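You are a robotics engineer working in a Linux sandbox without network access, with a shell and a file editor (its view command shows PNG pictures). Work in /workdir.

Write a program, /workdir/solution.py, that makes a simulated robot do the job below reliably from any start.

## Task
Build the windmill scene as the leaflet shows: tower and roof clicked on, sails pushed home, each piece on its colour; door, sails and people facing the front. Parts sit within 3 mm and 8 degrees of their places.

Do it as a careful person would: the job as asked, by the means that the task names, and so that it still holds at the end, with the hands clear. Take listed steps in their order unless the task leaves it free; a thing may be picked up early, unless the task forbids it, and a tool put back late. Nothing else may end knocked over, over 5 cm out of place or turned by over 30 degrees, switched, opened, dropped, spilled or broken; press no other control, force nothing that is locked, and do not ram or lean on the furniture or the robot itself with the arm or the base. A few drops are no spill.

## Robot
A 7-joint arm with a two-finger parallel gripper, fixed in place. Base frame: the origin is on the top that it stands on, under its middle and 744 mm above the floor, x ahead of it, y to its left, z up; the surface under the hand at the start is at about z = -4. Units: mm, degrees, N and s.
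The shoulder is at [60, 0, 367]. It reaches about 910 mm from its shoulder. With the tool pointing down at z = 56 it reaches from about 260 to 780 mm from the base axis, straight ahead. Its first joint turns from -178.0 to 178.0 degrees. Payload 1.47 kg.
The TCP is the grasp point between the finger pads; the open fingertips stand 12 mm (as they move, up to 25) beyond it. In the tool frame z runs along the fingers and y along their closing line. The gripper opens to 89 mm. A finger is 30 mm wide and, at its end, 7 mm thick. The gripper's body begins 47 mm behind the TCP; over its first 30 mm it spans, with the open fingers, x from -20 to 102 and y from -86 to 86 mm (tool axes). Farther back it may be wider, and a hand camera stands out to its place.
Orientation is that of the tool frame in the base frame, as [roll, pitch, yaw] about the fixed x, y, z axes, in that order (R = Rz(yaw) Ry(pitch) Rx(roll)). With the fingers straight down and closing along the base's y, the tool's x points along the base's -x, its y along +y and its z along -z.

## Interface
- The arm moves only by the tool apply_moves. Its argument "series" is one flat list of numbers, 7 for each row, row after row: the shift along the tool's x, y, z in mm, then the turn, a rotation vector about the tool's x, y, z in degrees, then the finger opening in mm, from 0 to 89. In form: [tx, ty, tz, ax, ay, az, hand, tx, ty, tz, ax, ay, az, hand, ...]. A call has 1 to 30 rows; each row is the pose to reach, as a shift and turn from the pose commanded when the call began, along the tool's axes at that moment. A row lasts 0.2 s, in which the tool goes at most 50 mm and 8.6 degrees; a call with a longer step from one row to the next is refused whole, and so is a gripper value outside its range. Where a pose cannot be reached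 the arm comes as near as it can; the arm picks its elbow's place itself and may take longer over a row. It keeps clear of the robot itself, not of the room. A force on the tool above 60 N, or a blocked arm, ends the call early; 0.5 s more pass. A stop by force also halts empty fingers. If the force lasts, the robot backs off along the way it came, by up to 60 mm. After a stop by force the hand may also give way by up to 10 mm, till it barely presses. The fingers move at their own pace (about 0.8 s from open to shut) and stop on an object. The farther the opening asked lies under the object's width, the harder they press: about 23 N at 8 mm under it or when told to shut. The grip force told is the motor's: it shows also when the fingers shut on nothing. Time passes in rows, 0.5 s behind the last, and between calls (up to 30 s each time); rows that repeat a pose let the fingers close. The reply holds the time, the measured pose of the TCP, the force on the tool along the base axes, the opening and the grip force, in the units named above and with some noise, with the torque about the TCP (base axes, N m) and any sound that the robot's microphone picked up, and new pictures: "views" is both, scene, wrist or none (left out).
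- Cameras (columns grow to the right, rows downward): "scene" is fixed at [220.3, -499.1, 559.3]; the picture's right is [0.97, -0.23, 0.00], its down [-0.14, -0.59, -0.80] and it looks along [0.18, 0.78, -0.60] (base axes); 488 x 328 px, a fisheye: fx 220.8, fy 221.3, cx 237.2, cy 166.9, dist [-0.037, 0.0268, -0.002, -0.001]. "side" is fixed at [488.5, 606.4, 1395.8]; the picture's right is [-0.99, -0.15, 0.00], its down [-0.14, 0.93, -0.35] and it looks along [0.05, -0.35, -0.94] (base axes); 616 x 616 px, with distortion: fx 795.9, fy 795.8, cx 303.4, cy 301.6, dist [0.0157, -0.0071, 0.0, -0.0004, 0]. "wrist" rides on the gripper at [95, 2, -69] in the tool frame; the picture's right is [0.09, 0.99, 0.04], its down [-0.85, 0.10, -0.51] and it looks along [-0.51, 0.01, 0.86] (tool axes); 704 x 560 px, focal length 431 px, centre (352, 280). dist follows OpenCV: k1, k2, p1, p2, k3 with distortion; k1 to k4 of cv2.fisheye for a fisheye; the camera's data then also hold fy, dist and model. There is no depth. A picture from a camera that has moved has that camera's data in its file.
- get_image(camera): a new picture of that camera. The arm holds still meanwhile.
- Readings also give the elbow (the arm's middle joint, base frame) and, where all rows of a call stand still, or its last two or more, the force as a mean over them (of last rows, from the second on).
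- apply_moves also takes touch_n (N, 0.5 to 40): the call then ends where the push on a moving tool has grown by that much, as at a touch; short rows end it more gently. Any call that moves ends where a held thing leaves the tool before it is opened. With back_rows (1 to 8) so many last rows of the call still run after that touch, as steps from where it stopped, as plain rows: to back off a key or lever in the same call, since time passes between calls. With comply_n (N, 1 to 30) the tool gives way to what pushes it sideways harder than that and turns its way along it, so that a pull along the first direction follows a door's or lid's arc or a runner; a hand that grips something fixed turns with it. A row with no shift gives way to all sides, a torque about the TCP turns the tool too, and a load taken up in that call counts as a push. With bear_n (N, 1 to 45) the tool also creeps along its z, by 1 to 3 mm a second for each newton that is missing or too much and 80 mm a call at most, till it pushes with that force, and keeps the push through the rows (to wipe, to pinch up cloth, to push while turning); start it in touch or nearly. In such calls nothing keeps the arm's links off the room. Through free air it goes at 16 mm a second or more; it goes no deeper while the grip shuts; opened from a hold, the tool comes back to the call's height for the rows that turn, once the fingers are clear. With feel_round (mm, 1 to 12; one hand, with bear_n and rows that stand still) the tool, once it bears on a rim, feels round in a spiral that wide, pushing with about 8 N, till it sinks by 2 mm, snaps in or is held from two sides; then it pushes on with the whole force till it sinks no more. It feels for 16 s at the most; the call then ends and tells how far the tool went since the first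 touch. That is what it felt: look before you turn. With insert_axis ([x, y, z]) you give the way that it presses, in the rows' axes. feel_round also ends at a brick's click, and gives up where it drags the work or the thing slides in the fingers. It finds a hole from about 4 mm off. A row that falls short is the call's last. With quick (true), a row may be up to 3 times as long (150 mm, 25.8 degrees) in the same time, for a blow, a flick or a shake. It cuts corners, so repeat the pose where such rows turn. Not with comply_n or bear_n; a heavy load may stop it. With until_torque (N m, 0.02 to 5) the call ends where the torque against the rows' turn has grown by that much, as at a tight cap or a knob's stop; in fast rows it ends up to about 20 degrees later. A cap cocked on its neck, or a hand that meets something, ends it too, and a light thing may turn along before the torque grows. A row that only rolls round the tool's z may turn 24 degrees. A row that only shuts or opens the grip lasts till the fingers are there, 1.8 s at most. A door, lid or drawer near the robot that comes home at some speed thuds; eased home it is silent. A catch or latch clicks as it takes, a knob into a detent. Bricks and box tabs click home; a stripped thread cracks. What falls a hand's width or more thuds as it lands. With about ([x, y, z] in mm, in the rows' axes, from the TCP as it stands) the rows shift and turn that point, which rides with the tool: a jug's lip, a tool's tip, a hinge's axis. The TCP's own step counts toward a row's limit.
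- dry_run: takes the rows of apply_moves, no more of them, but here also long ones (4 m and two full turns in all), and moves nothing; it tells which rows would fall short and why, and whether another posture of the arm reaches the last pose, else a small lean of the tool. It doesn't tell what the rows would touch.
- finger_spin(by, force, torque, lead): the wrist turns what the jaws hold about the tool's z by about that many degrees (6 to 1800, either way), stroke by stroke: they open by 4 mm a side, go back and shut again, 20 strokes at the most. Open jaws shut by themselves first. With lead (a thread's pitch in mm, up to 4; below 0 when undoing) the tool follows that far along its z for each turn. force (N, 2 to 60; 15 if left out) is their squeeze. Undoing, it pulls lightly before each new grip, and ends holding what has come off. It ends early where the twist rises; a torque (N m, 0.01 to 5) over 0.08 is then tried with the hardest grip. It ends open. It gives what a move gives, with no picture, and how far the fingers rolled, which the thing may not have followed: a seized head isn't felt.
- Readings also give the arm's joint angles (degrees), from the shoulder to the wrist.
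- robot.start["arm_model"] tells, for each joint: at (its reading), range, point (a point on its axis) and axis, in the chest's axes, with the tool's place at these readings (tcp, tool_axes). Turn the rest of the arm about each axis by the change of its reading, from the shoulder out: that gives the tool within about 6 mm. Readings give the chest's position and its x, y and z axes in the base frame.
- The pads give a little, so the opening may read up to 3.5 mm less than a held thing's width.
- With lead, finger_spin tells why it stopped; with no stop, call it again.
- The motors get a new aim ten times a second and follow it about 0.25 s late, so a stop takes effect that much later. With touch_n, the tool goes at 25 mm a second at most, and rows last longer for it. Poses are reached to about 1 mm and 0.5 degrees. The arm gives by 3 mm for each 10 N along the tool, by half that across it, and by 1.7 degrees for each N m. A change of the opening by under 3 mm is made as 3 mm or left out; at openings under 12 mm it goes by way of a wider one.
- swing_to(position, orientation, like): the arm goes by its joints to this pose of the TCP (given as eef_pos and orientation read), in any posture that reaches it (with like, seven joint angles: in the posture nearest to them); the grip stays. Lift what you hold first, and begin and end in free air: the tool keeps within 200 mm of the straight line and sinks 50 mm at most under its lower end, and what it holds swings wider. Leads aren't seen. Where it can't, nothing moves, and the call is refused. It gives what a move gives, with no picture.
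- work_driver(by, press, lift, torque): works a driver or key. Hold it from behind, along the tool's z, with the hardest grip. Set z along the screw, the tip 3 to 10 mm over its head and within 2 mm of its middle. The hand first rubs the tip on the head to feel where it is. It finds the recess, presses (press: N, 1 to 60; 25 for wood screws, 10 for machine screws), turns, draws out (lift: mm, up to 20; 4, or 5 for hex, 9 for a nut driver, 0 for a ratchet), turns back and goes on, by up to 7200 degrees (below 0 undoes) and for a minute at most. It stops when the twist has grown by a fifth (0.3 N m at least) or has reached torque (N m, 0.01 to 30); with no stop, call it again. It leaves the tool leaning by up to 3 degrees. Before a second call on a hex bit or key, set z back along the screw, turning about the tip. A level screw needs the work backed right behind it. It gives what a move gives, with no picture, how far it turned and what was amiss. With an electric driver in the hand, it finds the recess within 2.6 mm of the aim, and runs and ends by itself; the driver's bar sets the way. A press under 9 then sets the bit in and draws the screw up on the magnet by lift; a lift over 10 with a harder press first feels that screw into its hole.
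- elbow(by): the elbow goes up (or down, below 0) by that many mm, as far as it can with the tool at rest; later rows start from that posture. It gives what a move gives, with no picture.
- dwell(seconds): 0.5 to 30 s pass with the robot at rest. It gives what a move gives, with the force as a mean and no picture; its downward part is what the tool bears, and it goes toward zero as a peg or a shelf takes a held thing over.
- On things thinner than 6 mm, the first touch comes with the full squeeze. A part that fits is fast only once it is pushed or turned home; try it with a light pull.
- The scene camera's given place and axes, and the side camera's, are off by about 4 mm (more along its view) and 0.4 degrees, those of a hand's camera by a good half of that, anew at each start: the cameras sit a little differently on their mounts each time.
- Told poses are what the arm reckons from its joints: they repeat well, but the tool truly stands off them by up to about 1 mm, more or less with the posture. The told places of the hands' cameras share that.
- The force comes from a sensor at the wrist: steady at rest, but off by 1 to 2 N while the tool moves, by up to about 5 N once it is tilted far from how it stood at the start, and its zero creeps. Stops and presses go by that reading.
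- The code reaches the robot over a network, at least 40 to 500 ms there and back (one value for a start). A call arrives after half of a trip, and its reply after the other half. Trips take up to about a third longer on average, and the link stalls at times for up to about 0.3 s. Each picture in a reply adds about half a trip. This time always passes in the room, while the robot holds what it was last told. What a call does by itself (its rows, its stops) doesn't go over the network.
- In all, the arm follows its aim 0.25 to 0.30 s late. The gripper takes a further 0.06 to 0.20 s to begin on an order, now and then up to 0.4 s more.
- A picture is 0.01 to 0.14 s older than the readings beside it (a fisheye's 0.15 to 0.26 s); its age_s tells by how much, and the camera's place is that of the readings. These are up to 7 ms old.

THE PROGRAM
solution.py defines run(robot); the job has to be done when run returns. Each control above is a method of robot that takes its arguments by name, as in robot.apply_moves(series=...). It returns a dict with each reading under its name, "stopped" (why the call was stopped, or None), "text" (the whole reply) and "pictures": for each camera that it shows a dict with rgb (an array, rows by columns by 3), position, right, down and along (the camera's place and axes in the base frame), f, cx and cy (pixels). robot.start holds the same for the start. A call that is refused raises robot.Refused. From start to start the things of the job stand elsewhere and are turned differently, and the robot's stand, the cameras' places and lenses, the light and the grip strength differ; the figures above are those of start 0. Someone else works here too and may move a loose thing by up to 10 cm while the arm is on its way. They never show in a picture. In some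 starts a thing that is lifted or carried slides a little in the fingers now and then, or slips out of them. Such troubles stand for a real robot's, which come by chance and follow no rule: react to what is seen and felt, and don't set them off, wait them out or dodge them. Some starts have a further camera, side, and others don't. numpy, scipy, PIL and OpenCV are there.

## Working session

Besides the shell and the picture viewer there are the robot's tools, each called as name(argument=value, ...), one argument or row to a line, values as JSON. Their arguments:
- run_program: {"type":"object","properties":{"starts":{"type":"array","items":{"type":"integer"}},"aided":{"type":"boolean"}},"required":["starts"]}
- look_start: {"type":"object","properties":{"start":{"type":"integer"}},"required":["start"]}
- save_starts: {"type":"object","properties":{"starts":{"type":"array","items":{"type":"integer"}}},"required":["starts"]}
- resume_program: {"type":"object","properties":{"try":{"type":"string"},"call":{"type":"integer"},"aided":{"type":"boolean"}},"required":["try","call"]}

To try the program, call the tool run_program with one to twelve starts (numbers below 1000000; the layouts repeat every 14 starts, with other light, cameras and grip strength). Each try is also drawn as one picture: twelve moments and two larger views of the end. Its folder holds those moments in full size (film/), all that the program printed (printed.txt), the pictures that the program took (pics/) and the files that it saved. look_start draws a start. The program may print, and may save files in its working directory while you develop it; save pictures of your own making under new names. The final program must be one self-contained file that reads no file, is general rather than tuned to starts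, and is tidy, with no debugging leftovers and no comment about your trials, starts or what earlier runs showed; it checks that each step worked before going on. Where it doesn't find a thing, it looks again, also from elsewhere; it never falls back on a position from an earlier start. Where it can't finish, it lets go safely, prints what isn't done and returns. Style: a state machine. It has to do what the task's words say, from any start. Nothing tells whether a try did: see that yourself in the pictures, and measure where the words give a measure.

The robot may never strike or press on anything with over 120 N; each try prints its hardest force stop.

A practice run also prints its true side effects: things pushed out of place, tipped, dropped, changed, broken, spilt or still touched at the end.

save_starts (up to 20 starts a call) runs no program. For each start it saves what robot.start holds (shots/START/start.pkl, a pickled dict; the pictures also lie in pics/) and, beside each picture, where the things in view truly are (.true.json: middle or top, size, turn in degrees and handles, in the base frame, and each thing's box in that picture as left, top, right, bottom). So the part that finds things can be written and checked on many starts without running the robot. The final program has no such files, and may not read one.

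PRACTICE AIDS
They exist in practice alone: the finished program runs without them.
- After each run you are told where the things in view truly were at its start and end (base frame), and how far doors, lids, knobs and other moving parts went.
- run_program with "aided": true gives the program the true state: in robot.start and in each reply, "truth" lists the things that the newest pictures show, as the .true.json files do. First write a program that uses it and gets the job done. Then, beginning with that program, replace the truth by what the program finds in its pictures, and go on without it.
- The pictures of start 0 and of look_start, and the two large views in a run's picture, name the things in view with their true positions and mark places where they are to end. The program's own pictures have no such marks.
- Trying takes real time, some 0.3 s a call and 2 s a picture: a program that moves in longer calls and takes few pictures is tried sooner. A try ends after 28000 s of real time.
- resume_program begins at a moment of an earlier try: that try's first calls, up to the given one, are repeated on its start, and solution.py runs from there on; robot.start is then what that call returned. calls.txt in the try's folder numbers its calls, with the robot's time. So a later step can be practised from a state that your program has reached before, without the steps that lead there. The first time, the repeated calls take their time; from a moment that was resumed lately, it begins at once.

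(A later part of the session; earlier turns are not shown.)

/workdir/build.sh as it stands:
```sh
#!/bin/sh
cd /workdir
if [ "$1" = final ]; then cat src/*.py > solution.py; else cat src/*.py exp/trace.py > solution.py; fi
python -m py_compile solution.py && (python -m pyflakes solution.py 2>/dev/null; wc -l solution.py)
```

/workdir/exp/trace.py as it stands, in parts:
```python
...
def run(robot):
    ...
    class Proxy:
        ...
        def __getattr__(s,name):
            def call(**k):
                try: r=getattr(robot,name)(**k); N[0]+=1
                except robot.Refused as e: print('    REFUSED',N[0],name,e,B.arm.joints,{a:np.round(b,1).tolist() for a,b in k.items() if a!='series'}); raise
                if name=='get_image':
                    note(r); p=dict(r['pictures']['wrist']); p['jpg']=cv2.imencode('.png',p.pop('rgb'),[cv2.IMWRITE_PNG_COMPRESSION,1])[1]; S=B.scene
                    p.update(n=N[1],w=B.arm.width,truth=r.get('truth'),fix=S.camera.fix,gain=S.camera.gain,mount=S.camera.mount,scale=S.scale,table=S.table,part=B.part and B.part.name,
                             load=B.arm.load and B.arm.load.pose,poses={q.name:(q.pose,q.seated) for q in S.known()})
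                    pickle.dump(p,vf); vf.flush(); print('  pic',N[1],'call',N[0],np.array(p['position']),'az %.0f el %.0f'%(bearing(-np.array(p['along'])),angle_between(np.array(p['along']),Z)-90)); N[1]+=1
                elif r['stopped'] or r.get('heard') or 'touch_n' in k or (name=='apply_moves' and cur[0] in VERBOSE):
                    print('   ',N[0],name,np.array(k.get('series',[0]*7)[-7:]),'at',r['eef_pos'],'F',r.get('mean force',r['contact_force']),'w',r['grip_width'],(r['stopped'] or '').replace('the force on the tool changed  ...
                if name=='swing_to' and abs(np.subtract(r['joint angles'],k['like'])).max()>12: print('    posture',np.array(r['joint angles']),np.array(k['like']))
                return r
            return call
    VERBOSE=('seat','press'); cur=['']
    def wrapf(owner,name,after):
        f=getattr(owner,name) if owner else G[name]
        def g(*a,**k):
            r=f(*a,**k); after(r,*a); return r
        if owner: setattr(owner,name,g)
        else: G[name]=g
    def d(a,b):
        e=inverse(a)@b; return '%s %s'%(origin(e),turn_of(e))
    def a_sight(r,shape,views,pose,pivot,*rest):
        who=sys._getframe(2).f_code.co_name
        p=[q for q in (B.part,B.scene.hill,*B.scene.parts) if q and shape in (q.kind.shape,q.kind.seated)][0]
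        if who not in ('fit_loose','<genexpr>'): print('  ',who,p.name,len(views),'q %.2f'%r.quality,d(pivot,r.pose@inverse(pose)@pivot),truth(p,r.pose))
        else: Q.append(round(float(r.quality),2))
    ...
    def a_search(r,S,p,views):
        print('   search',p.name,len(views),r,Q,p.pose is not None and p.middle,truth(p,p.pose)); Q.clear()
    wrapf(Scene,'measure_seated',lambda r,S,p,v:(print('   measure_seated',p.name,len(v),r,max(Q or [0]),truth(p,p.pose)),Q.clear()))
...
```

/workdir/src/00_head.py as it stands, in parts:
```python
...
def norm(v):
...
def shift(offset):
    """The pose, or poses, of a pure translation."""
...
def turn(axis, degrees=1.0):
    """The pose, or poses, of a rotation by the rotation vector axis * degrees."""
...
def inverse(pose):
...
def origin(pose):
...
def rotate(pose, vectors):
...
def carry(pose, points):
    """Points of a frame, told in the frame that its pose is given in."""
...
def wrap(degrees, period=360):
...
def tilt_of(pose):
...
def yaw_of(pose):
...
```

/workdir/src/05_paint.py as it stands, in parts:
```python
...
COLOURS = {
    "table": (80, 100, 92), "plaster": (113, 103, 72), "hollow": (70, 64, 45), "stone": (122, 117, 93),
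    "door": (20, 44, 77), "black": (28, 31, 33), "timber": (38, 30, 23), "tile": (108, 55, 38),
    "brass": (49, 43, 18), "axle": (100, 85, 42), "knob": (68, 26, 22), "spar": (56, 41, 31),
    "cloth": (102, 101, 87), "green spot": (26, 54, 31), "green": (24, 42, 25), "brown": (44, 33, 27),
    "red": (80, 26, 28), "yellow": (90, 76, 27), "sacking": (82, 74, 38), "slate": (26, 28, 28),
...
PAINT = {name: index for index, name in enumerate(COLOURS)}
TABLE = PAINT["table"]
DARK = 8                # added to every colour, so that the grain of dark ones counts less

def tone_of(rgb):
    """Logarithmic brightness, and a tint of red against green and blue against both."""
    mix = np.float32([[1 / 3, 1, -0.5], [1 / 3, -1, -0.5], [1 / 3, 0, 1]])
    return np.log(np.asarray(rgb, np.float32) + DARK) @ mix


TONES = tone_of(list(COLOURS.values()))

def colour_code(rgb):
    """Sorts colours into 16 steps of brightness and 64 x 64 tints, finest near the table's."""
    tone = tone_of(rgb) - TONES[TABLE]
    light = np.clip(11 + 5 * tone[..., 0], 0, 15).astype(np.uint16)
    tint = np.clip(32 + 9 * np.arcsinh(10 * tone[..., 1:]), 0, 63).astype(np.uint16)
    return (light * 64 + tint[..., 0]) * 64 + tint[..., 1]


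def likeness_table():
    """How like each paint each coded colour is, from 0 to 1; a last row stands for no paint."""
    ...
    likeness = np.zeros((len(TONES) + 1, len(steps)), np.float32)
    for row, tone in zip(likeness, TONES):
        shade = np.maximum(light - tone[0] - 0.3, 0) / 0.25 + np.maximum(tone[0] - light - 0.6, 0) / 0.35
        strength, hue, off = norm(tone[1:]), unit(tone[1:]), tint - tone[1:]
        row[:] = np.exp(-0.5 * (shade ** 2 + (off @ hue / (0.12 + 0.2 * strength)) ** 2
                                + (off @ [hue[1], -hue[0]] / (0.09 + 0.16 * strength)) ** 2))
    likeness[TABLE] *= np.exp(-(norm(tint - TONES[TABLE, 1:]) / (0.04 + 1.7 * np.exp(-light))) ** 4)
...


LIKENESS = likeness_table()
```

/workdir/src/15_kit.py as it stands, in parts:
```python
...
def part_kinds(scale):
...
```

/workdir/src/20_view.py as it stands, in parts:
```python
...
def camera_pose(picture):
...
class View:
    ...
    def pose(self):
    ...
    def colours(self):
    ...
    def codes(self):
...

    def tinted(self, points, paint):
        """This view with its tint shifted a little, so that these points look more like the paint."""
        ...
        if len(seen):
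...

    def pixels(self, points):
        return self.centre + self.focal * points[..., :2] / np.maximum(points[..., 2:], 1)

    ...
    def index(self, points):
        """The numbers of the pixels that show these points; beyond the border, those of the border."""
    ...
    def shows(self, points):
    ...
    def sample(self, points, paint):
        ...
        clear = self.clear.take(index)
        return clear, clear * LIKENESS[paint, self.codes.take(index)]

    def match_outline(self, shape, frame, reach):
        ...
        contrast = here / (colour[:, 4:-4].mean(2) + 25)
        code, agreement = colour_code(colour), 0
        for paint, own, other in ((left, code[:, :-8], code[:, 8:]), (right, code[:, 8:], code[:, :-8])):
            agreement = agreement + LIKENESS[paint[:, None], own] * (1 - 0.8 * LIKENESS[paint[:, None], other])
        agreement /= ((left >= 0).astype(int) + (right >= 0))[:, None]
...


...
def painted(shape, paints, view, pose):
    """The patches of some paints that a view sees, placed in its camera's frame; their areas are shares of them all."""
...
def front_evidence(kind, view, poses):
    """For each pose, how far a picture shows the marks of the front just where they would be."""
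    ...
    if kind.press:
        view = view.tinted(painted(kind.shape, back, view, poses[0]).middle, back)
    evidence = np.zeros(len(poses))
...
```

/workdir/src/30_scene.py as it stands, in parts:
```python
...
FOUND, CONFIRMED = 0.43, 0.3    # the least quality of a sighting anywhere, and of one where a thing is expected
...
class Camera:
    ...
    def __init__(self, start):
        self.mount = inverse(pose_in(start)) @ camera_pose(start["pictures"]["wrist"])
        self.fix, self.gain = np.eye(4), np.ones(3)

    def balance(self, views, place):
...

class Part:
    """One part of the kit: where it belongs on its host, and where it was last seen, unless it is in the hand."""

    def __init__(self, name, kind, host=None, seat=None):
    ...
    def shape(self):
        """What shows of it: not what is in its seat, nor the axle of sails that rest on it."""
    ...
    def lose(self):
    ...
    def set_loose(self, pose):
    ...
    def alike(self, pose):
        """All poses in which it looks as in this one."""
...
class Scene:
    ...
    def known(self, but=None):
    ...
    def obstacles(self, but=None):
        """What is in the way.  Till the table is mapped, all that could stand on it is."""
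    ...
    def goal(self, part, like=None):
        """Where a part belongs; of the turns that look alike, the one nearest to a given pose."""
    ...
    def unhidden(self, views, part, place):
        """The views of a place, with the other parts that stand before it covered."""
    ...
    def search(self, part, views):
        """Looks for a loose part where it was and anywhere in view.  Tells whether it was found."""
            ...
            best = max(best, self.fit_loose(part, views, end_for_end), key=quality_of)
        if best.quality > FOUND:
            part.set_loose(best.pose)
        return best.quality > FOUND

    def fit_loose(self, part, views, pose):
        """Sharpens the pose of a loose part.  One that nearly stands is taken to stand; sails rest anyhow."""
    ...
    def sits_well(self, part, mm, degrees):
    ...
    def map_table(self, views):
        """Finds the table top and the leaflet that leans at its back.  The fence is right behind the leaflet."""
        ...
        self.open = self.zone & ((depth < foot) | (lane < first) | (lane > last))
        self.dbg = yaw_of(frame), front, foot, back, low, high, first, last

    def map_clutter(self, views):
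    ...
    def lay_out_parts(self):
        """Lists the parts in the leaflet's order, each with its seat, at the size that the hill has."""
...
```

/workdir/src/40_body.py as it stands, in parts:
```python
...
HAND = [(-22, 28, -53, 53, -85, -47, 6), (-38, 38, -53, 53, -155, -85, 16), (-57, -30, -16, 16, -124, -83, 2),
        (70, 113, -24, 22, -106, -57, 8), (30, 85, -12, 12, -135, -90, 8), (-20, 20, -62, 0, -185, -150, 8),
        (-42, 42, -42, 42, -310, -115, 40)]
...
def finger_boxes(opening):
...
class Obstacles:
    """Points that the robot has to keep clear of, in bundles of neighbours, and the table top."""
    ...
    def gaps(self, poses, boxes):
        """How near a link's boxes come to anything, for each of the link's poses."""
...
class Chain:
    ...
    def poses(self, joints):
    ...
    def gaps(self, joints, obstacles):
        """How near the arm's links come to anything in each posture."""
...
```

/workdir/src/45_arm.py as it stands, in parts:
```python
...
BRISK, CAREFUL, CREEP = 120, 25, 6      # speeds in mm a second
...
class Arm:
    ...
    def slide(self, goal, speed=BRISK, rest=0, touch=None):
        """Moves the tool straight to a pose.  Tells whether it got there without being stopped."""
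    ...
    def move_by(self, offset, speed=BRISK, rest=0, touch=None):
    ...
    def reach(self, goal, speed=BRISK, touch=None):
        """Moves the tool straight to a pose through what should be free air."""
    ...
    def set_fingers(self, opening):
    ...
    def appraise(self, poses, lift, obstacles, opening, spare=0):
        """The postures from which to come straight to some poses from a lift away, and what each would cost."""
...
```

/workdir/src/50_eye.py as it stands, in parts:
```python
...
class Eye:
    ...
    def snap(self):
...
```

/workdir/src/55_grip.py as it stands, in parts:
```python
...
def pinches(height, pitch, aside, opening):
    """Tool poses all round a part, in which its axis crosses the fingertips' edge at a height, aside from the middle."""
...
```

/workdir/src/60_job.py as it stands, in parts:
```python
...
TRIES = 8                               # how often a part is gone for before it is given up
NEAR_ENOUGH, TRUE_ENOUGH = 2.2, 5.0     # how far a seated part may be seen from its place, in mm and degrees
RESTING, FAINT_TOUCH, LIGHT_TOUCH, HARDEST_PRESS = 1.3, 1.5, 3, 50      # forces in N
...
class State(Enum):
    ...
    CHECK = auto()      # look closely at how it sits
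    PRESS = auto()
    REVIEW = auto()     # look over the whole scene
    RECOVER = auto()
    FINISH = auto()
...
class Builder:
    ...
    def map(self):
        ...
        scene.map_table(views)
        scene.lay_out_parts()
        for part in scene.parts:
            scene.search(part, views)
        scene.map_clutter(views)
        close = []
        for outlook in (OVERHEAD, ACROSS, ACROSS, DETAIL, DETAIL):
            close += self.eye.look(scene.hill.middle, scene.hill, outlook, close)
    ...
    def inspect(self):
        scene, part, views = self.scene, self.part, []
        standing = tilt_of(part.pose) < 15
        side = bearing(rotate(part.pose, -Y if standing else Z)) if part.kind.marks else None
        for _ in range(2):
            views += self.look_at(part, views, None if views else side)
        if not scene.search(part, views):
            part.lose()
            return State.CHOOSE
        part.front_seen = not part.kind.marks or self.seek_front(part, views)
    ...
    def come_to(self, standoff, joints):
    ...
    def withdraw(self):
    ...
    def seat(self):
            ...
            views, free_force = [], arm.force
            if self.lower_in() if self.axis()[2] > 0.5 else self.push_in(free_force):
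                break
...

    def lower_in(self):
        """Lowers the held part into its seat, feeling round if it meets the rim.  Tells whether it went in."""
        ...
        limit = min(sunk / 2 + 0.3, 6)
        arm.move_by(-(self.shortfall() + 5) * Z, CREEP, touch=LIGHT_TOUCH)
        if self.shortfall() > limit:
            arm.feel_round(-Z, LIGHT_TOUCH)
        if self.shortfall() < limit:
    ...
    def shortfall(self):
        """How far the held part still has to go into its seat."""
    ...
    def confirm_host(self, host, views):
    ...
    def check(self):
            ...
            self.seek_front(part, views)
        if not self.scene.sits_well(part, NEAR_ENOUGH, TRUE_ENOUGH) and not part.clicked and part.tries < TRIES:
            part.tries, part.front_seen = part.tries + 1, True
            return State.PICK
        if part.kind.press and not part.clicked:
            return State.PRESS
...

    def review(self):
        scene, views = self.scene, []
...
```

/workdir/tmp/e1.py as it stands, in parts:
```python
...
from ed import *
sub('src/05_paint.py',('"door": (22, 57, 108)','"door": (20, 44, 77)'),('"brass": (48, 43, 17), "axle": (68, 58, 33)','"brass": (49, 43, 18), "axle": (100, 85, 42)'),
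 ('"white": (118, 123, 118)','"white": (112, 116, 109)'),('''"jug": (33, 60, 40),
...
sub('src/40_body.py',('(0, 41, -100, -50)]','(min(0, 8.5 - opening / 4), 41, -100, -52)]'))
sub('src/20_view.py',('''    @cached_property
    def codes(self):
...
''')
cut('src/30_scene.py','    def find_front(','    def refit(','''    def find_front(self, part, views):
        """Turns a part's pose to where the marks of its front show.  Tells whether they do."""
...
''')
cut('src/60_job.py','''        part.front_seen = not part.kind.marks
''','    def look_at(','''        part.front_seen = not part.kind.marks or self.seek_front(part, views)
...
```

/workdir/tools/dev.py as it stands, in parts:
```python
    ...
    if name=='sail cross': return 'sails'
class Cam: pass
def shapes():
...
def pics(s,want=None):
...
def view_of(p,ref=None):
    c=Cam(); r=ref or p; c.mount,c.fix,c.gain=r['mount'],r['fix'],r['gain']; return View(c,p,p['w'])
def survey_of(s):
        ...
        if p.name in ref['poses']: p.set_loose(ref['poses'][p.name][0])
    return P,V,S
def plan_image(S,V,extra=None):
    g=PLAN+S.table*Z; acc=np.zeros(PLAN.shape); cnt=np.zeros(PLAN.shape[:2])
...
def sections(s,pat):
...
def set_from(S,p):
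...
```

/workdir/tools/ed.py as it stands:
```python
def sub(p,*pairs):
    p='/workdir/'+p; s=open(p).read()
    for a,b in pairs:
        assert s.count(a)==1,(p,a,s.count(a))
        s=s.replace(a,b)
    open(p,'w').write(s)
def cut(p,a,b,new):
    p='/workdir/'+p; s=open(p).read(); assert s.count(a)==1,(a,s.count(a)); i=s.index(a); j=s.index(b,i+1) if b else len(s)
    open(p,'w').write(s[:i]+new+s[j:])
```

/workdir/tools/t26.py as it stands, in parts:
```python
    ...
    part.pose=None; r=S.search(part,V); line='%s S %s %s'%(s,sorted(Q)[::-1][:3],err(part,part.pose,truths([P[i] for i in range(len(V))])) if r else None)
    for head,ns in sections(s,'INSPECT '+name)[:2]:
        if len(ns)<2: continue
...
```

```bash
cd /workdir/tools && cat > t27.py <<'E'
from dev import *
# gap between the hand and the seated sails at each picture
for s in sys.argv[1:]:
    P=pics(s,[]); K=part_kinds(P[max(P)]['scale']); print('##',s)
    for head,ns in sections(s,'(CHECK sails|.* left|INSPECT right)')[:9]:
        for n in ns:
            p=P[n]; pose,seated=p['poses'].get('sails',(None,0))
            if not seated: continue
            tool=camera_pose(p)@inverse(p['mount']); O=Obstacles(carry(pose,K['sails'].hull),-999)
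            print(head,n,'gap %.0f'%O.gaps(tool[None],HAND+finger_boxes(p['w']))[0],[(t['centre'],t['yaw']) for t in p['truth'] if t['name'] in('sail cross','mill roof')])
E
python t27.py 58 63; ls ../runs/019_start58/ ../runs/019_start58/film | head -40
```

```text
## 58
CHECK sails 61 gap 30 [([543.0, -326.0, 134.0], -87.0), ([519.0, -328.0, 144.0], 93.0)]
CHECK sails 62 gap 30 [([543.0, -326.0, 134.0], -87.0), ([519.0, -328.0, 144.0], 93.0)]
INSPECT left cypress 63 gap 30 [([543.0, -326.0, 134.0], -87.0), ([519.0, -328.0, 144.0], 93.0)]
INSPECT left cypress 64 gap 30 [([543.0, -326.0, 134.0], -87.0), ([519.0, -328.0, 144.0], 93.0)]
PICK left cypress 65 gap 30 [([543.0, -326.0, 134.0], -87.0), ([519.0, -328.0, 144.0], 93.0)]
SEAT left cypress 66 gap 30 [([543.0, -326.0, 134.0], -87.0), ([519.0, -328.0, 144.0], 93.0)]
SEAT left cypress 67 gap 30 [([543.0, -326.0, 134.0], -87.0), ([519.0, -328.0, 144.0], 93.0)]
CHECK left cypress 68 gap 30 [([547.0, -325.0, 134.0], -86.0), ([522.0, -327.0, 144.0], 93.0)]
CHECK left cypress 69 gap 30 [([547.0, -325.0, 134.0], -86.0), ([522.0, -327.0, 144.0], 93.0)]
INSPECT right cypress 70 gap 30 [([547.0, -325.0, 134.0], -86.0), ([522.0, -327.0, 144.0], 93.0)]
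INSPECT right cypress 71 gap 30 [([547.0, -325.0, 134.0], -86.0), ([522.0, -327.0, 144.0], 93.0)]
CHECK sails 130 gap 30 [([547.0, -326.0, 134.0], -86.0), ([522.0, -327.0, 144.0], 93.0)]
CHECK sails 131 gap 30 [([547.0, -326.0, 134.0], -86.0), ([522.0, -327.0, 144.0], 93.0)]
CHECK sails 138 gap 30 [([545.0, -327.0, 134.0], -88.0), ([521.0, -328.0, 144.0], 93.0)]
CHECK sails 139 gap 30 [([545.0, -327.0, 134.0], -88.0), ([521.0, -328.0, 144.0], 93.0)]
CHECK sails 143 gap 30 [([545.0, -327.0, 134.0], -88.0), ([521.0, -328.0, 144.0], 93.0)]
CHECK sails 144 gap 30 [([545.0, -327.0, 134.0], -88.0), ([521.0, -328.0, 144.0], 93.0)]
## 63
CHECK sails 70 gap 30 [([121.0, 465.0, 155.0], 149.0), ([121.0, 492.0, 167.0], -2.0)]
CHECK sails 71 gap 30 [([121.0, 465.0, 155.0], 149.0), ([121.0, 492.0, 167.0], -2.0)]
INSPECT left cypress 72 gap 30 [([121.0, 465.0, 155.0], 149.0), ([121.0, 492.0, 167.0], -2.0)]
INSPECT left cypress 73 gap 30 [([121.0, 465.0, 155.0], 149.0), ([121.0, 492.0, 167.0], -2.0)]
PICK left cypress 74 gap 30 [([121.0, 465.0, 155.0], 149.0), ([121.0, 492.0, 167.0], -2.0)]
SEAT left cypress 75 gap 30 [([121.0, 465.0, 155.0], 149.0), ([121.0, 492.0, 167.0], -2.0)]
SEAT left cypress 76 gap 30 [([121.0, 465.0, 155.0], 149.0), ([121.0, 492.0, 167.0], -2.0)]
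CHECK left cypress 77 gap 30 [([121.0, 465.0, 155.0], 150.0), ([121.0, 492.0, 167.0], -2.0)]
CHECK left cypress 78 gap 30 [([121.0, 465.0, 155.0], 150.0), ([121.0, 492.0, 167.0], -2.0)]
INSPECT right cypress 79 gap 30 [([121.0, 465.0, 155.0], 150.0), ([121.0, 492.0, 167.0], -2.0)]
INSPECT right cypress 80 gap 30 [([121.0, 465.0, 155.0], 150.0), ([121.0, 492.0, 167.0], -2.0)]
CHECK sails 145 gap 30 [([121.0, 464.0, 155.0], 168.0), ([121.0, 491.0, 167.0], -1.0)]
CHECK sails 146 gap 30 [([121.0, 464.0, 155.0], 168.0), ([121.0, 491.0, 167.0], -1.0)]
CHECK sails 152 gap 30 [([120.0, 463.0, 155.0], 127.0), ([121.0, 491.0, 167.0], -1.0)]
CHECK sails 153 gap 30 [([120.0, 463.0, 155.0], 127.0), ([121.0, 491.0, 167.0], -1.0)]
../runs/019_start58/:
calls.txt
film
film.png
log.txt
pics
printed.txt
solution.py
views.pkl

../runs/019_start58/film:
00_0s.png
01_43s.png
02_94s.png
03_140s.png
04_196s.png
05_308s.png
06_424s.png
07_664s.png
08_778s.png
09_912s.png
10_1126s.png
11_1254s.png
```

```bash
cd /workdir && python - <<'E'
import sys; sys.path.insert(0,'tools')
from ed import *
sub('src/30_scene.py',('''        if best.quality > FOUND:
            part.set_loose(best.pose)
        return best.quality > FOUND
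''','''        found = best.quality > FOUND or (best.quality > CONFIRMED and not part.lost
                                         and norm(origin(best.pose) - origin(part.pose)) < 12)
        if found:
            part.set_loose(best.pose)
        return found
'''),('''        self.dbg = yaw_of(frame), front, foot, back, low, high, first, last
''',''))
sub('src/60_job.py',('''    PRESS = auto()
''','''    PRESS = auto()
    TRIM = auto()       # turn the seated sails true
'''),
('''        if not self.scene.sits_well(part, NEAR_ENOUGH, TRUE_ENOUGH) and not part.clicked and part.tries < TRIES:
            part.tries, part.front_seen = part.tries + 1, True
            return State.PICK
''','''        if not self.scene.sits_well(part, NEAR_ENOUGH, TRUE_ENOUGH) and not part.clicked and part.tries < TRIES:
            part.tries, part.front_seen = part.tries + 1, True
            return State.TRIM if part.kind.spins and self.scene.sits_well(part, NEAR_ENOUGH, 90) else State.PICK
'''),
('''    def review(self):''','''    def trim(self):
        arm, scene, part = self.arm, self.scene, self.part
        true = part.pose @ turn(Z, -yaw_of(inverse(scene.goal(part, part.pose)) @ part.pose))
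        rim, rim_now = (carry(pose, part.shape.edges.middle) for pose in (true, part.pose))
        corner = rim[np.where(rim_now[:, 2] > rim[:, 2], rim[:, 2], -np.inf).argmax()]
        ends, askew = shift(corner) @ pinches(0, 0, 0, 0), part.pose @ inverse(true)
        joints, cost = arm.appraise(askew @ ends, rotate(askew, 50 * Z), scene.obstacles(part), 0)
        best = np.argmin(cost + abs(joints - arm.joints).max(1) / 150)
        if cost[best] == np.inf:
            return State.PICK
        arm.set_fingers(0)
        self.come_to(askew @ shift(50 * Z) @ ends[best], joints[best])
        self.confirm_host(part.host, [self.eye.snap()])
        arm.reach(askew @ shift(8 * Z) @ ends[best])
        arm.slide(ends[best], CREEP, 2, FAINT_TOUCH)
        self.withdraw()
        part.pose = true
        return State.CHECK

    def review(self):'''),
('''if self.lower_in() if''','''if self.lower_in(free_force) if'''),
('''    def lower_in(self):''','''    def lower_in(self, free_force):'''),
('''        arm.move_by(-(self.shortfall() + 5) * Z, CREEP, touch=LIGHT_TOUCH)
        if self.shortfall() > limit:
''','''        for _ in range(2):
            if self.shortfall() > limit and (arm.force - free_force)[2] < FAINT_TOUCH:
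                arm.move_by(-(self.shortfall() + 5) * Z, CREEP, touch=LIGHT_TOUCH)
        if self.shortfall() > limit:
'''),
('NEAR_ENOUGH, TRUE_ENOUGH = 2.2, 5.0 ','NEAR_ENOUGH, TRUE_ENOUGH = 2.6, 5.0 '))
sub('exp/trace.py',("VERBOSE=('seat','press')","VERBOSE=('seat','press','trim')"),("if who not in ('fit_loose','<genexpr>')","if who not in ('fit_loose','<genexpr>')"),("r,Q,p.pose is not None","r,sorted(Q)[::-1][:4],p.pose is not None"))
E
./build.sh; for s in 59 60 63 65; do echo "## $s"; grep -E "^== |grip (cost|none)|SETBACK|search tower" runs/019_start$s/log.txt | grep -B100 -m1 "PRESS tower" | cut -c1-150 | sed 's/  */ /g; s/call.*//' | tr '\n' '|' | cut -c1-2200; echo; done
```

```text
2080 solution.py
## 59
== MAP None | search tower 12 True [0.77, 0.72, 0.18, 0.2, 0.53] [501.8 269.9 23.8] ERR [ 0.2 -0.8 2.9] yaw 89.0 tilt 91.2/91|== INSPECT tower | search tower 2 True [0.43, 0.28, 0.27, 0.22, 0.06, 0.36] [696.3 695.6 31.3] ERR [248. 402.2 10.2] yaw 7.5 tilt 88.0/91|== PICK tower | grip none|SETBACK pick: there is no room to grip the tower|== RECOVER tower |== INSPECT tower |SETBACK inspect: the tower is no longer where it was|== RECOVER tower |== SEARCH tower | search tower 13 True [0.74, 0.74, 0.25, 0.19, 0.07, 0.56] [448.8 291.9 22. ] ERR [ 0.2 -0.8 1. ] yaw -8.9 tilt 90.8/91|== INSPECT tower | search tower 2 True [0.71, 0.46, 0.29, 0.3, 0.72, 0.4] [448.8 292.4 22. ] ERR [ 0.2 -0.3 1.1] yaw -8.8 tilt 91.2/91|== PICK tower | grip cost 5.6 pitch 45 aside -9 h 38 spin 90 [ 24.7 59.1 9.8 63.9 5.3 101.7 -162.1]|== PARK tower |== INSPECT tower | search tower 2 True [0.65, 0.29, 0.27, 0.31, 0.58] [ 345.2 -407.3 61.2] ERR [ 0.2 -0.3 1.5] yaw -13.4 tilt 0.0/0|== PICK tower | grip cost 2.1 pitch -0 aside -0 h 48 spin 0 [-55. 15.9 -0. 121.1 -0. 42.9 65.9]|== SEAT tower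 |== CHECK tower |== PRESS tower |

## 60
== MAP None | search tower 12 True [0.57, 0.46, 0.11, 0.19, 0.76] [383.6 239.9 15.4] ERR [ 0.8 -0.5 -5.7] yaw 88.6 tilt 91.3/91|== INSPECT tower | search tower 2 True [0.43, 0.1, 0.25, 0.29, 0.45, 0.34] [382.7 239.5 19.9] ERR [-0. -0.9 -1.3] yaw 89.8 tilt 90.0/91|== PICK tower | grip cost 5.3 pitch 45 aside -9 h 38 spin 45 [ -0.9 17.9 17.4 139. 60.1 47.4 -143.3]|SETBACK pick: the part slipped from the fingers|== RECOVER tower |== SEARCH tower | search tower 14 True [0.45, 0.17, 0.12, 0.19, 0.19, 0.48] [380.4 241.6 23. ] ERR [-2.7 6.2 1.8] yaw 170.4 tilt 88.4/91|== INSPECT tower | search tower 2 True [0.46, 0.09, 0.19, 0.25, 0.43, 0.4] [387.2 226.8 23.6] ERR [ 6.2 -13.7 2.3] yaw -6.0 tilt 87.8/91|== PICK tower | grip cost 4.8 pitch 30 aside -0 h 48 spin 90 [ 73.9 38.8 -13.9 111.1 -33.8 76.2 148.7]|SETBACK pick: the tower is no longer where it was|== RECOVER tower |== INSPECT tower | search tower 2 True [0.56, 0.19, 0.16, 0.13, 0.4, 0.4] [381. 234.1 20.7] ERR [-2.1 -1.3 -0.4] yaw 172.5 tilt 91.3/91|== PICK tower | grip cost 7.0 pitch 60 aside 13 h 38 spin 120 [ 2.7 18.3 16.8 135.6 38.4 44.9 -119.3]|== PARK tower |== INSPECT tower | search tower 2 True [0.55, 0.19, 0.47, 0.16, 0.51] [405. 429.6 62.1] ERR [-0.2 -0.4 1.3] yaw -73.7 tilt 0.0/0|== PICK tower | grip cost 2.0 pitch -0 aside -0 h 48 spin 135 [ 51. 24.5 0. 108.1 0. 47.4 -77.8]|== SEAT tower |== CHECK tower |== PRESS tower |

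## 63
== MAP None | search tower 12 True [0.55, 0.53, 0.15, 0.21, 0.64] [214.2 714.3 27.4] ERR [-0.1 -2.9 4.4] yaw 87.1 tilt 92.3/91|== INSPECT tower | search tower 2 True [0.63, 0.26, 0.19, 0.15, 0.65, 0.31] [214.6 716.4 25.7] ERR [ 0.4 -0.7 2.6] yaw 89.3 tilt 91.4/91|== PICK tower | grip cost 5.8 pitch 60 aside 13 h 38 spin 45 [ 93.6 68.3 -12.4 49.7 -22.7 61.3 101.4]|== PARK tower |== INSPECT tower | search tower 2 True [0.64, 0.15, 0.27, 0.21, 0.55] [ 465.6 -121.3 66.6] ERR [-0.5 -0.1 3.8] yaw 72.4 tilt 0.0/0|== PICK tower | grip cost 1.8 pitch -0 aside -0 h 48 spin 180 [-16.6 3.3 0. 137.2 0. 39.6 25.5]|== SEAT tower |== CHECK tower |== PRESS tower |

## 65
== MAP None | search tower 12 True [0.55, 0.09, 0.34, 0.14, 0.37] [449.3 427.5 26. ] ERR [-0.1 -1.8 6.1] yaw 125.8 tilt 91.4/91|== INSPECT tower | search tower 2 True [0.23, 0.35, 0.27, 0.21, 0.55, 0.25] [449.6 429. 21.7] ERR [ 0.2 -0.2 1.7] yaw 123.1 tilt 91.0/91|== PICK tower | grip cost 4.0 pitch 30 aside 7 h 48 spin 180 [ 98. 44. -33.7 116.4 -75.4 38.4 145.5]|== PARK tower |== INSPECT tower | search tower 2 True [0.34, 0.27, 0.28, 0.15, 0.44] [284.5 389.5 59.5] ERR [-0.5 -0.5 1.9] yaw 179.3 tilt 0.0/0|== PICK tower | grip cost 1.9 pitch -0 aside -0 h 48 spin 180 [ 60. 8.6 0. 131.7 0. 39.7 10.7]|== PARK tower |== INSPECT tower | search tower 2 True [0.47, 0.09, 0.19, 0.13, 0.43] [ 291.3 -305.4 59.1] ERR [1.3 0.6 1.5] yaw -54.2 tilt 0.0/0|== PICK tower | grip cost 2.0 pitch 8 aside 2 h 48 spin -165 [-57.8 0.3 1.9 141.5 10. 43. 49.9]|== SEAT tower |== CHECK tower |== PRESS tower |
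```

```bash
cd /workdir/tools && cat multi.py; python - <<'E'
from dev import *
print(sections('60','INSPECT tower'),sections('65','INSPECT tower'),sections('59','INSPECT tower'))
E
```

```text
# multi.py run:pic ... [opts]
import sys,subprocess,cv2
sys.path.insert(0,'/workdir/tools'); from recs import *
a=[x for x in sys.argv[1:] if ':' in x]; o=[x for x in sys.argv[1:] if ':' not in x]; ims=[]
for x in a:
    r,p=x.split(':')
    subprocess.run(['python','/workdir/tools/show.py',r,*p.split(','),*[y for y in o if 'cols' not in y],'cols=99']); im=cv2.imread('/workdir/tmp/a.png'); ims+=np.hsplit(im,len(p.split(',')))
cv2.imwrite('/workdir/tmp/a.png',tile(ims,min(len(ims),1560//ims[0].shape[1])))
[('INSPECT tower', [17, 18]), ('INSPECT tower', [34, 35]), ('INSPECT tower', [37, 38]), ('INSPECT tower', [41, 42, 43])] [('INSPECT tower', [17, 18]), ('INSPECT tower', [21, 22, 23, 24, 25, 26]), ('INSPECT tower', [29, 30])] [('INSPECT tower', [17, 18]), ('INSPECT tower', [19, 20]), ('INSPECT tower', [34, 35]), ('INSPECT tower', [38, 39, 40])]
```

```bash
cd /workdir/tools && python multi.py 60:17,18,34,35,37,38 65:21,22,23,24,25,26 part=tower size=260 next
```

```text
(no output)
```

View /workdir/tmp/a.png

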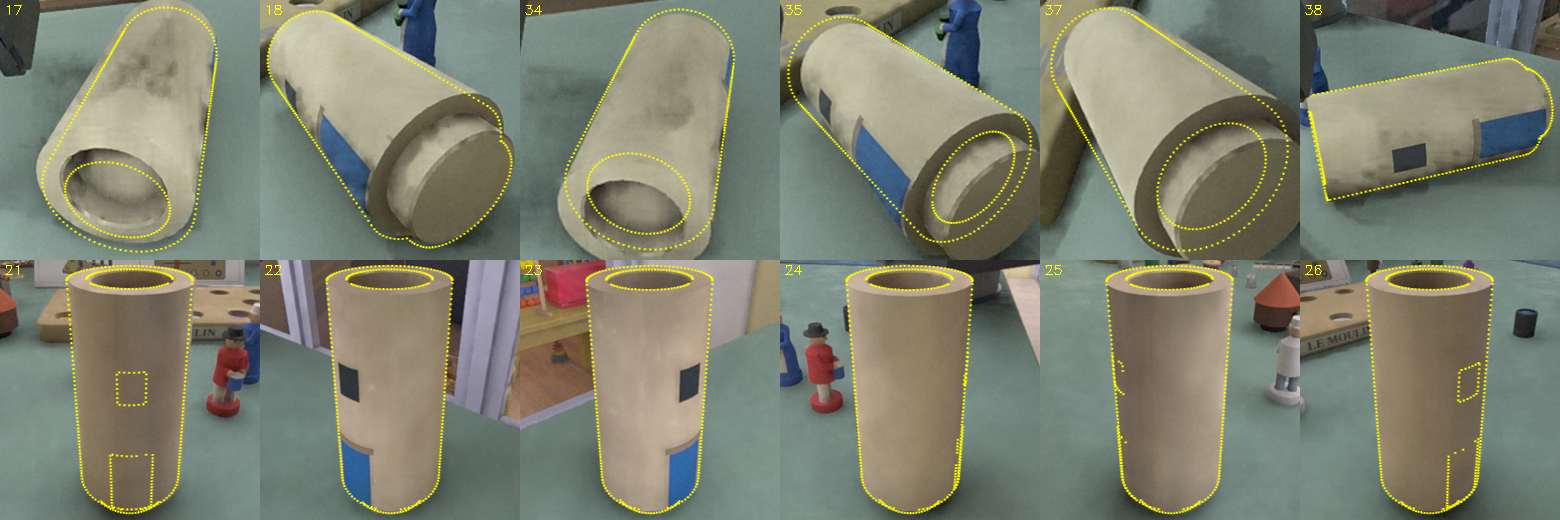

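```bash
cd /workdir/tools && sed -i "s/'INSPECT '+name)\[:2\]/'INSPECT '+name)[:3]/" t26.py && (python t26.py tower 65 60 63 59 > ../tmp/o1 &  python t26.py tower 58 64 61 62 55 >../tmp/o2; wait); cat ../tmp/o1 ../tmp/o2 | sed 's/0\.\([0-9][0-9]\),/\1/g'; cat t24.py; python - <<'E'
from dev import *
P=pics('65',[22,23,24])
for n in (22,23):
    v=view_of(P[n]); c=v.colours(); m=(c[...,2]>2.5*c[...,0])&(c[...,2]>60); m[:,:250]=0; m[:,450:]=0; print(np.median(c[m],0),m.sum(),LIKENESS[PAINT['door'],v.codes[m]].mean(),c[280,352])
E
```

```text
65 S [56 43 0.37] [-0.1 -1.7  6.1] y117.6 t91/91 | C [53 53 24 13 53 0.3] [ 0.6 -0.3  1.9] y-154.9 t91/91 | C [29 34 26 23 0.4] [-0.9 -0.2  2.3] y-168.2 t0/0 | C [22 42 0.2, 22 0.42] [1.1 0.6 2.3] y172.2 t0/0
60 S [77 62 0.62] [ 0.8 -0.5 -5.7] y88.6 t91/91 | C [0.4, 37 17 23 61 0.4] [-0.4 -1.   0.3] y88.7 t91/91 | C [45 31 0.3, 36 64 0.39] [-0.9 -1.  -0. ] y173.9 t91/91 | C [42 22 13 21 42 0.59] [-1.9 -1.3 -0.1] y171.3 t91/91
63 S [68 62 0.43] [ 0.1 -3.1  4.9] y179.8 t93/91 | C [63 28 16 21 61 0.38] [ 0.8 -0.6  2.8] y92.0 t91/91 | C [65 18 0.3, 27 0.55] [-0.6 -0.   4.1] y24.8 t0/0
59 S [77 77 0.53] [ 0.2 -0.9  2.9] y88.9 t91/91 | C [0.4, 46 22 32 07 0.6] [ 0.7 -0.2  0.7] y-7.7 t91/91 | C [16 15 15 11 05 0.17] [247.9 402.1  10.2] y7.5 t88/91 | C [0.7, 46 32 18 69 0.42] [ 0.3 -0.4  1.1] y-6.7 t91/91
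58 S [68 58 0.22] [ 3.3 -0.3  1.8] y87.5 t92/91 | C [0.6, 63 0.3, 31 0.6, 0.37] [ 2.5  0.7 -1.4] y88.3 t91/91 | C [69 64 0.3, 21 0.58] [ 0.8  0.7 -1.3] y-0.1 t0/0
64 S [73 66 0.64] [1.4 0.7 2.6] y92.2 t92/91 | C [0.5, 43 28 12 71 0.5] [ 1.  -0.1  0.7] y89.6 t91/91 | C [64 31 37 27 0.64] [1.  0.5 0.3] y0.4 t0/0
61 S [65 62 0.6] [-0.2 -1.   4.3] y88.5 t92/91 | C [0.5, 55 15 0.2, 58 0.47] [-0.3 -0.2  1.1] y89.1 t91/91 | C [36 49 62 32 0.54] [-0.1  0.7  1.7] y73.9 t0/0
62 S [81 59 0.51] [ 0.3 -0.1  2.9] y89.7 t91/91 | C [65 64 31 32 66 0.36] [-0.3  0.7  0.9] y90.1 t91/91 | C [47 67 28 29 0.55] [ 0.5 -0.4  0.5] y71.5 t0/0
55 S [78 55 0.49] [1.5 0.2 1.4] y-58.0 t91/91 | C [45 34 24 0.2, 56 0.4] [ 0.5 -1.7 -1.9] y88.8 t91/91 | C [23 21 22 27 57 0.29] [-0.7  1.5 -2.2] y29.6 t92/91 | C [39 32 27 51 0.48] [ 0.1 -0.8 -1.8] y-37.5 t0/0
import t23, dev
from t23 import *
def trial(nm,paint,rgb,lt):
    old=dev.TONES[PAINT[paint]].copy(); dev.TONES[PAINT[paint]]=tone_of(rgb); t23.LIKENESS=dev.likeness_table()
    o=[]
    for kk in 'IC':
        r=np.array([s[near].max() for d,k,n,g,az,e in D if n==nm and k[0]==kk and min(np.abs(az))<55 and d[-2:]+nm!='54roof' for s in [ev(e,lt,0)]]); o+=[kk,np.round(100*np.sort(r)[[0,1,2,4]]).astype(int)]
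    print(nm,paint,rgb,lt,*o,'false',np.round(100*np.sort([ev(e,lt,0)[far].max() for d,k,n,g,az,e in D if n==nm])[-3:]).astype(int)); dev.TONES[PAINT[paint]]=old
for c in ((22,57,108),(21,46,82),(20,42,72)): trial('tower','door',c,.1)
for c in ((48,43,17),(48,43,14),(50,43,19)): trial('roof','brass',c,.1)
for c in ((118,123,118),(108,110,100),(100,101,88)):
    for lt in (0,.05): trial('shepherd','white',c,lt)
for nm in ('drummer','miller','water carrier','lavender seller'):
    for pa in set(D[[x[2] for x in D].index(nm)][5][0][2]):
        for kk in 'IC':
            v=[np.median(back if pa==m[0] else rows[s][:,3:],0) for d,k,n,g,az,e in D if n==nm and k[0]==kk for a,(rows,back,m) in zip(az,e) if abs(a)<50 for s in [(rows[:,0]==0)&(rows[:,1]==pa)] if s.any() or pa==m[0]]
            print(*([nm[:5],N[pa],COLOURS[N[pa]]] if kk=='I' else []),np.median(v,0).astype(int),end=' ')
    print()
[ 22.01  62.58 118.88] 2018 0.62589306 [131.37 113.35  88.04]
[ 24.43  69.2  131.18] 2045 0.5604918 [154.2  132.23 111.12]
```

```bash
cd /workdir/tools && cat > t28.py <<'E'
from dev import *
N=list(COLOURS)
for s in sys.argv[1:]:
    P,V,S=survey_of(s); V+=[view_of(P[n],P[len(V)+5]) for n in range(len(V),len(V)+5)]; out=[]
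    for part in S.known():
        paint=part.kind.paints[0] if part.name!='sails' else PAINT['cloth']; C=[]
        for v in V:
            pts=painted(part.shape,paint,v,part.pose).middle; pts=pts[v.shows(pts)]
            if len(pts): C.append(v.colours().reshape(-1,3)[v.index(pts)])
        if C: out.append((part.name[:3],tone_of(np.median(np.vstack(C),0))-TONES[paint]))
    a=np.array([o[1] for o in out]); f=lambda x:'%d,%d,%d'%tuple(np.round(100*x))
    print(s,'MED',f(np.median(a,0)),' '.join(n+' '+f(x) for n,x in out if n in('hil','tow','roo','sai','sac','mil')))
E
(python t28.py 50 51 52 53 54 55 56 57 > ../tmp/o1 &  python t28.py 58 59 60 61 62 63 64 65 >../tmp/o2; wait); cat ../tmp/o1 ../tmp/o2
```

```text
50 MED 15,-5,-4 hil 15,4,-10 tow 6,-1,-6 roo 10,0,-3 sai -33,-7,-1 sac 24,1,-5 mil 2,-1,-3
51 MED 9,-2,-5 hil 4,-2,-9 tow 8,0,-5 roo 3,-9,-19 sai 16,1,-7 sac 9,-6,-5 mil 19,-2,-1
52 MED -4,-1,2 hil -3,4,0 tow -5,4,5 roo -5,-2,18 sai 5,4,2 sac -20,2,11 mil -2,-1,6
53 MED -5,-5,4 hil -3,-5,6 tow -7,-2,4 roo -5,-12,-9 sai -85,-7,0 sac 5,-7,6 mil -4,-5,7
54 MED -3,-7,-4 hil -1,-2,-8 tow 1,-4,-6 roo -8,-9,-13 sai 15,0,-6 sac 9,-7,-1 mil 3,-6,0
55 MED -1,-1,-6 hil -2,0,-8 tow -10,1,-6 roo 2,-6,-9 sai -2,4,-11 sac 13,-3,-6 mil 5,-1,-3
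56 MED 5,-2,10 hil -3,-2,11 tow 6,0,11 roo 14,-9,31 sai 14,2,10 sac 5,-1,20 mil -9,-2,8
57 MED -6,-4,1 hil -8,-1,0 tow -7,-1,3 roo -6,-7,17 sai -6,3,-5 sac 11,-4,14 mil -31,-1,1
58 MED 0,-5,7 hil 6,0,2 tow 0,2,7 roo 10,-3,8 sai 0,3,6 sac 32,-5,15 mil 1,-4,12
59 MED 1,-2,4 hil -6,-2,7 tow 1,1,5 roo 9,-4,13 sai -20,3,3 sac -8,-2,11 mil 6,-2,8
60 MED 13,-3,2 hil 7,-3,0 tow 15,-2,2 roo 13,-12,-4 sai 13,0,0 sac 13,-6,12 mil -4,-2,0
61 MED 2,-6,3 hil 2,-7,5 tow -4,-6,3 roo 2,-18,10 sai -4,-2,-2 sac -9,-6,5 mil -13,-6,0
62 MED 2,1,4 hil 8,1,4 tow -8,1,4 roo 1,-2,-4 sai 2,6,-1 sac 29,3,14 mil -11,-2,3
63 MED 19,-10,-2 hil 17,-6,-7 tow 13,0,-5 roo 19,-13,-11 sai 35,-1,-6 sac 31,-10,8 mil 9,-6,-1
64 MED -7,-4,0 hil -7,-3,1 tow -20,-3,-4 roo -16,-13,-7 sai -28,2,-7 sac -3,-7,7 mil -29,-4,0
65 MED 18,6,0 hil 14,10,-2 tow 22,12,1 roo 10,12,-5 sai 24,11,-1 sac 18,4,0 mil 29,7,4
```

```bash
cd /workdir && python - <<'E'
import sys; sys.path.insert(0,'tools')
from ed import *
sub('src/05_paint.py',('''def tone_of(rgb):
    """Logarithmic brightness, and a tint of red against green and blue against both."""
    mix = np.float32([[1 / 3, 1, -0.5], [1 / 3, -1, -0.5], [1 / 3, 0, 1]])
    return np.log(np.asarray(rgb, np.float32) + DARK) @ mix
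''','''def tone_of(rgb):
    """Logarithmic brightness, and a tint of red against green and blue against both."""
    mix = np.float32([[1 / 3, 1, -0.5], [1 / 3, -1, -0.5], [1 / 3, 0, 1]])
    return np.log(np.asarray(rgb, np.float32) + DARK) @ mix
'''),
('''def colour_code(rgb):
    """Sorts colours into 16 steps of brightness and 64 x 64 tints, finest near the table's."""
    tone = tone_of(rgb) - TONES[TABLE]
''','''def colour_code(rgb, cast=0):
    """Sorts colours into 16 steps of brightness and 64 x 64 tints, finest near the table's."""
    tone = tone_of(rgb) - np.float32(TONES[TABLE] + cast)
'''),
('def likeness_table():','def likeness_table(cast=0):'),
('''    for row, tone in zip(likeness, TONES):
''','''    for row, name, tone in zip(likeness, COLOURS, TONES):
        tone, sharpness = tone + cast * (name != "table"), 0.15 if name == "door" else 0.5
'''),
('''        row[:] = np.exp(-0.5 * (shade ** 2 + (off @ hue / (0.12 + 0.2 * strength)) ** 2
                                + (off''','''        row[:] = np.exp(-sharpness * (shade ** 2 + (off @ hue / (0.12 + 0.2 * strength)) ** 2
                                      + (off'''),
('''

LIKENESS = likeness_table()
''',''))
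cut('src/20_view.py','    def tinted(','    def pixels(','''    def cast_on(self, shape, paint, pose):
        """How far the tone of a thing's paint is off, at each patch in view."""
        points = painted(shape, paint, self, pose).middle
        return tone_of(self.colours().reshape(-1, 3)[self.index(points[self.shows(points)])]) - TONES[paint]

    def tinted(self, shape, paint, pose):
        """This view with its tint shifted a little, so that a thing looks more like its paint."""
        view, casts = copy(self), self.cast_on(shape, paint, pose) - self.camera.cast
        if len(casts):
            view.codes = colour_code(self.colours(), np.clip(np.median(casts, 0), -0.12, 0.12) * [0, 1, 1])
        return view

''')
sub('src/20_view.py',('clear * LIKENESS[paint,','clear * self.camera.likeness[paint,'),
('code, agreement = colour_code(colour), 0','code, likeness, agreement = colour_code(colour), self.camera.likeness, 0'),
('LIKENESS[paint[:, None], own] * (1 - 0.8 * LIKENESS[','likeness[paint[:, None], own] * (1 - 0.8 * likeness['),
('view.tinted(painted(kind.shape, back, view, poses[0]).middle, back)','view.tinted(kind.shape, back, poses[0])'))
sub('src/30_scene.py',('''        self.fix, self.gain = np.eye(4), np.ones(3)
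''','''        self.fix, self.gain, self.cast, self.likeness = np.eye(4), np.ones(3), np.zeros(3), likeness_table()
'''),('''

class Part:''','''
    def learn_cast(self, views, parts):
        """The table's own colour varies, so that the balance leaves all paints off alike.  Large parts tell how far."""
        casts = [np.vstack([view.cast_on(part.shape, part.kind.paints[0], part.pose) for view in views]) for part in parts]
        self.cast = sum(np.median(cast, 0) for cast in casts) / (len(casts) + 0.4)
        self.likeness = likeness_table(self.cast)


class Part:'''))
sub('src/60_job.py',('''        scene.lay_out_parts()
        for part in scene.parts:
            scene.search(part, views)
''','''        scene.lay_out_parts()
        scene.search(scene.parts[0], views)
        scene.camera.learn_cast(views, scene.known())
        for part in scene.parts:
            scene.search(part, views)
'''),
('''        if not scene.search(part, views):
            part.lose()
''','''        if not scene.search(part, views) or norm(part.middle - place) > 25:
            part.lose()
'''),('''        standing = tilt_of(part.pose) < 15
''','''        place, standing = part.middle, tilt_of(part.pose) < 15
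'''))
sub('exp/trace.py',("gain=S.camera.gain,","gain=S.camera.gain,cast=S.camera.cast,"))
sub('tools/dev.py',("c.mount,c.fix,c.gain=r['mount'],r['fix'],r['gain']; return","c.mount,c.fix,c.gain=r['mount'],r['fix'],r['gain']; c.cast=r.get('cast',CAST[0]); c.likeness=LT(tuple(c.cast)); return"),
("class Cam: pass","import functools\nLT=functools.lru_cache(4)(lambda c:likeness_table(np.array(c))); CAST=[np.zeros(3)]\nclass Cam(Camera):\n    def __init__(s): pass"),
("    return P,V,S\n","    if not os.environ.get('NOCAST'): c.learn_cast(V,S.known()[:2]); CAST[0]=c.cast\n    return P,V,S\n"))
E
./build.sh; grep -n LIKENESS src/*; cd tools; cat > t29.py <<'E'
from dev import *
# quality and front evidence of every inspection
for s in sys.argv[1:]:
    P,V,S=survey_of(s); S.map_table(V); line=''
    for head,ns in sections(s,'INSPECT '):
        if len(ns)<2 or ns[-1]+1 not in P: continue
        part=[p for p in S.parts if p.name==head[8:]][0]; PP=pics(s,ns); set_from(S,P[ns[-1]+1]); W=[view_of(PP[n]) for n in ns]
        r=S.fit_loose(part,W[:2],part.pose); line+=' %s%d'%(part.name[:3],100*r.quality)
        if part.kind.marks:
            po=r.pose@turn(Z,np.arange(-180,180,8)); e=sum(front_evidence(part.kind,v,po) for v in S.unhidden(W,part,part.middle)); b=e.argmax()
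            line+='(%d/%d)'%(100*e[b],100*e[abs(wrap((np.arange(45)-b)*8))>70].max())
    print(s,np.round(100*CAST[0]),line)
E
(NOCAST=1 python t29.py 65 56 61 54 > ../tmp/o1 &  python t29.py 65 56 61 54 >../tmp/o2; wait); paste -d'\n' ../tmp/o1 ../tmp/o2
```

```text
2089 solution.py
65 [0. 0. 0.]  tow52(1/0) tow41(30/-8) tow52(19/0) roo62(12/0) sai43 sai44 sai43 sai44 lef85 rig81 dru61(6/-1) she62(6/0) sac53 wel69 wat68(17/0) lav62(5/0) mil54(3/-1)
65 [15.  9. -2.]  tow66(1/0) tow51(26/-8) tow58(18/0) roo71(11/0) sai52 sai53 sai52 sai52 lef79 rig74 dru70(7/-1) she67(9/0) sac60 wel54 wat72(20/0) lav67(8/0) mil65(7/-1)
56 [0. 0. 0.]  tow46(0/0) tow62(69/0) tow67(35/0) roo56(7/0) sai54 lef78 rig79 dru56(8/0) she66(6/-1) sac59 wel65 wat68(15/0) lav65(14/0) mil51(11/0)
56 [ 0. -1.  9.]  tow52(0/0) tow67(69/0) tow73(35/0) roo66(7/0) sai58 lef81 rig85 dru62(6/0) she70(8/-1) sac65 wel72 wat70(17/0) lav65(16/0) mil67(13/0)
61 [0. 0. 0.]  tow55(0/0) tow58(36/-1) roo68(4/0) sai61 lef82 rig77 dru64(5/0) she63(8/-1) sac67 wel63 wat72(11/0) lav74(9/1) mil66(11/-1)
61 [ 0. -6.  3.]  tow59(0/0) tow62(37/-1) roo71(6/0) sai59 lef80 rig76 dru62(4/0) she63(10/-1) sac68 wel66 wat71(10/0) lav73(7/0) mil71(11/-1)
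54 [0. 0. 0.]  tow64(40/0) tow66(36/-1) roo67(0/-3) lef76 rig79 dru69(4/0) she62(8/-1) sac63 wel64 wat71(13/0) lav70(9/0) mil61(6/-1)
54 [ 6. -3. -6.]  tow69(39/0) tow73(36/-1) roo77(0/-3) lef77 rig79 dru72(5/0) she64(7/-1) sac66 wel64 wat74(17/0) lav72(12/0) mil63(8/-1)
```

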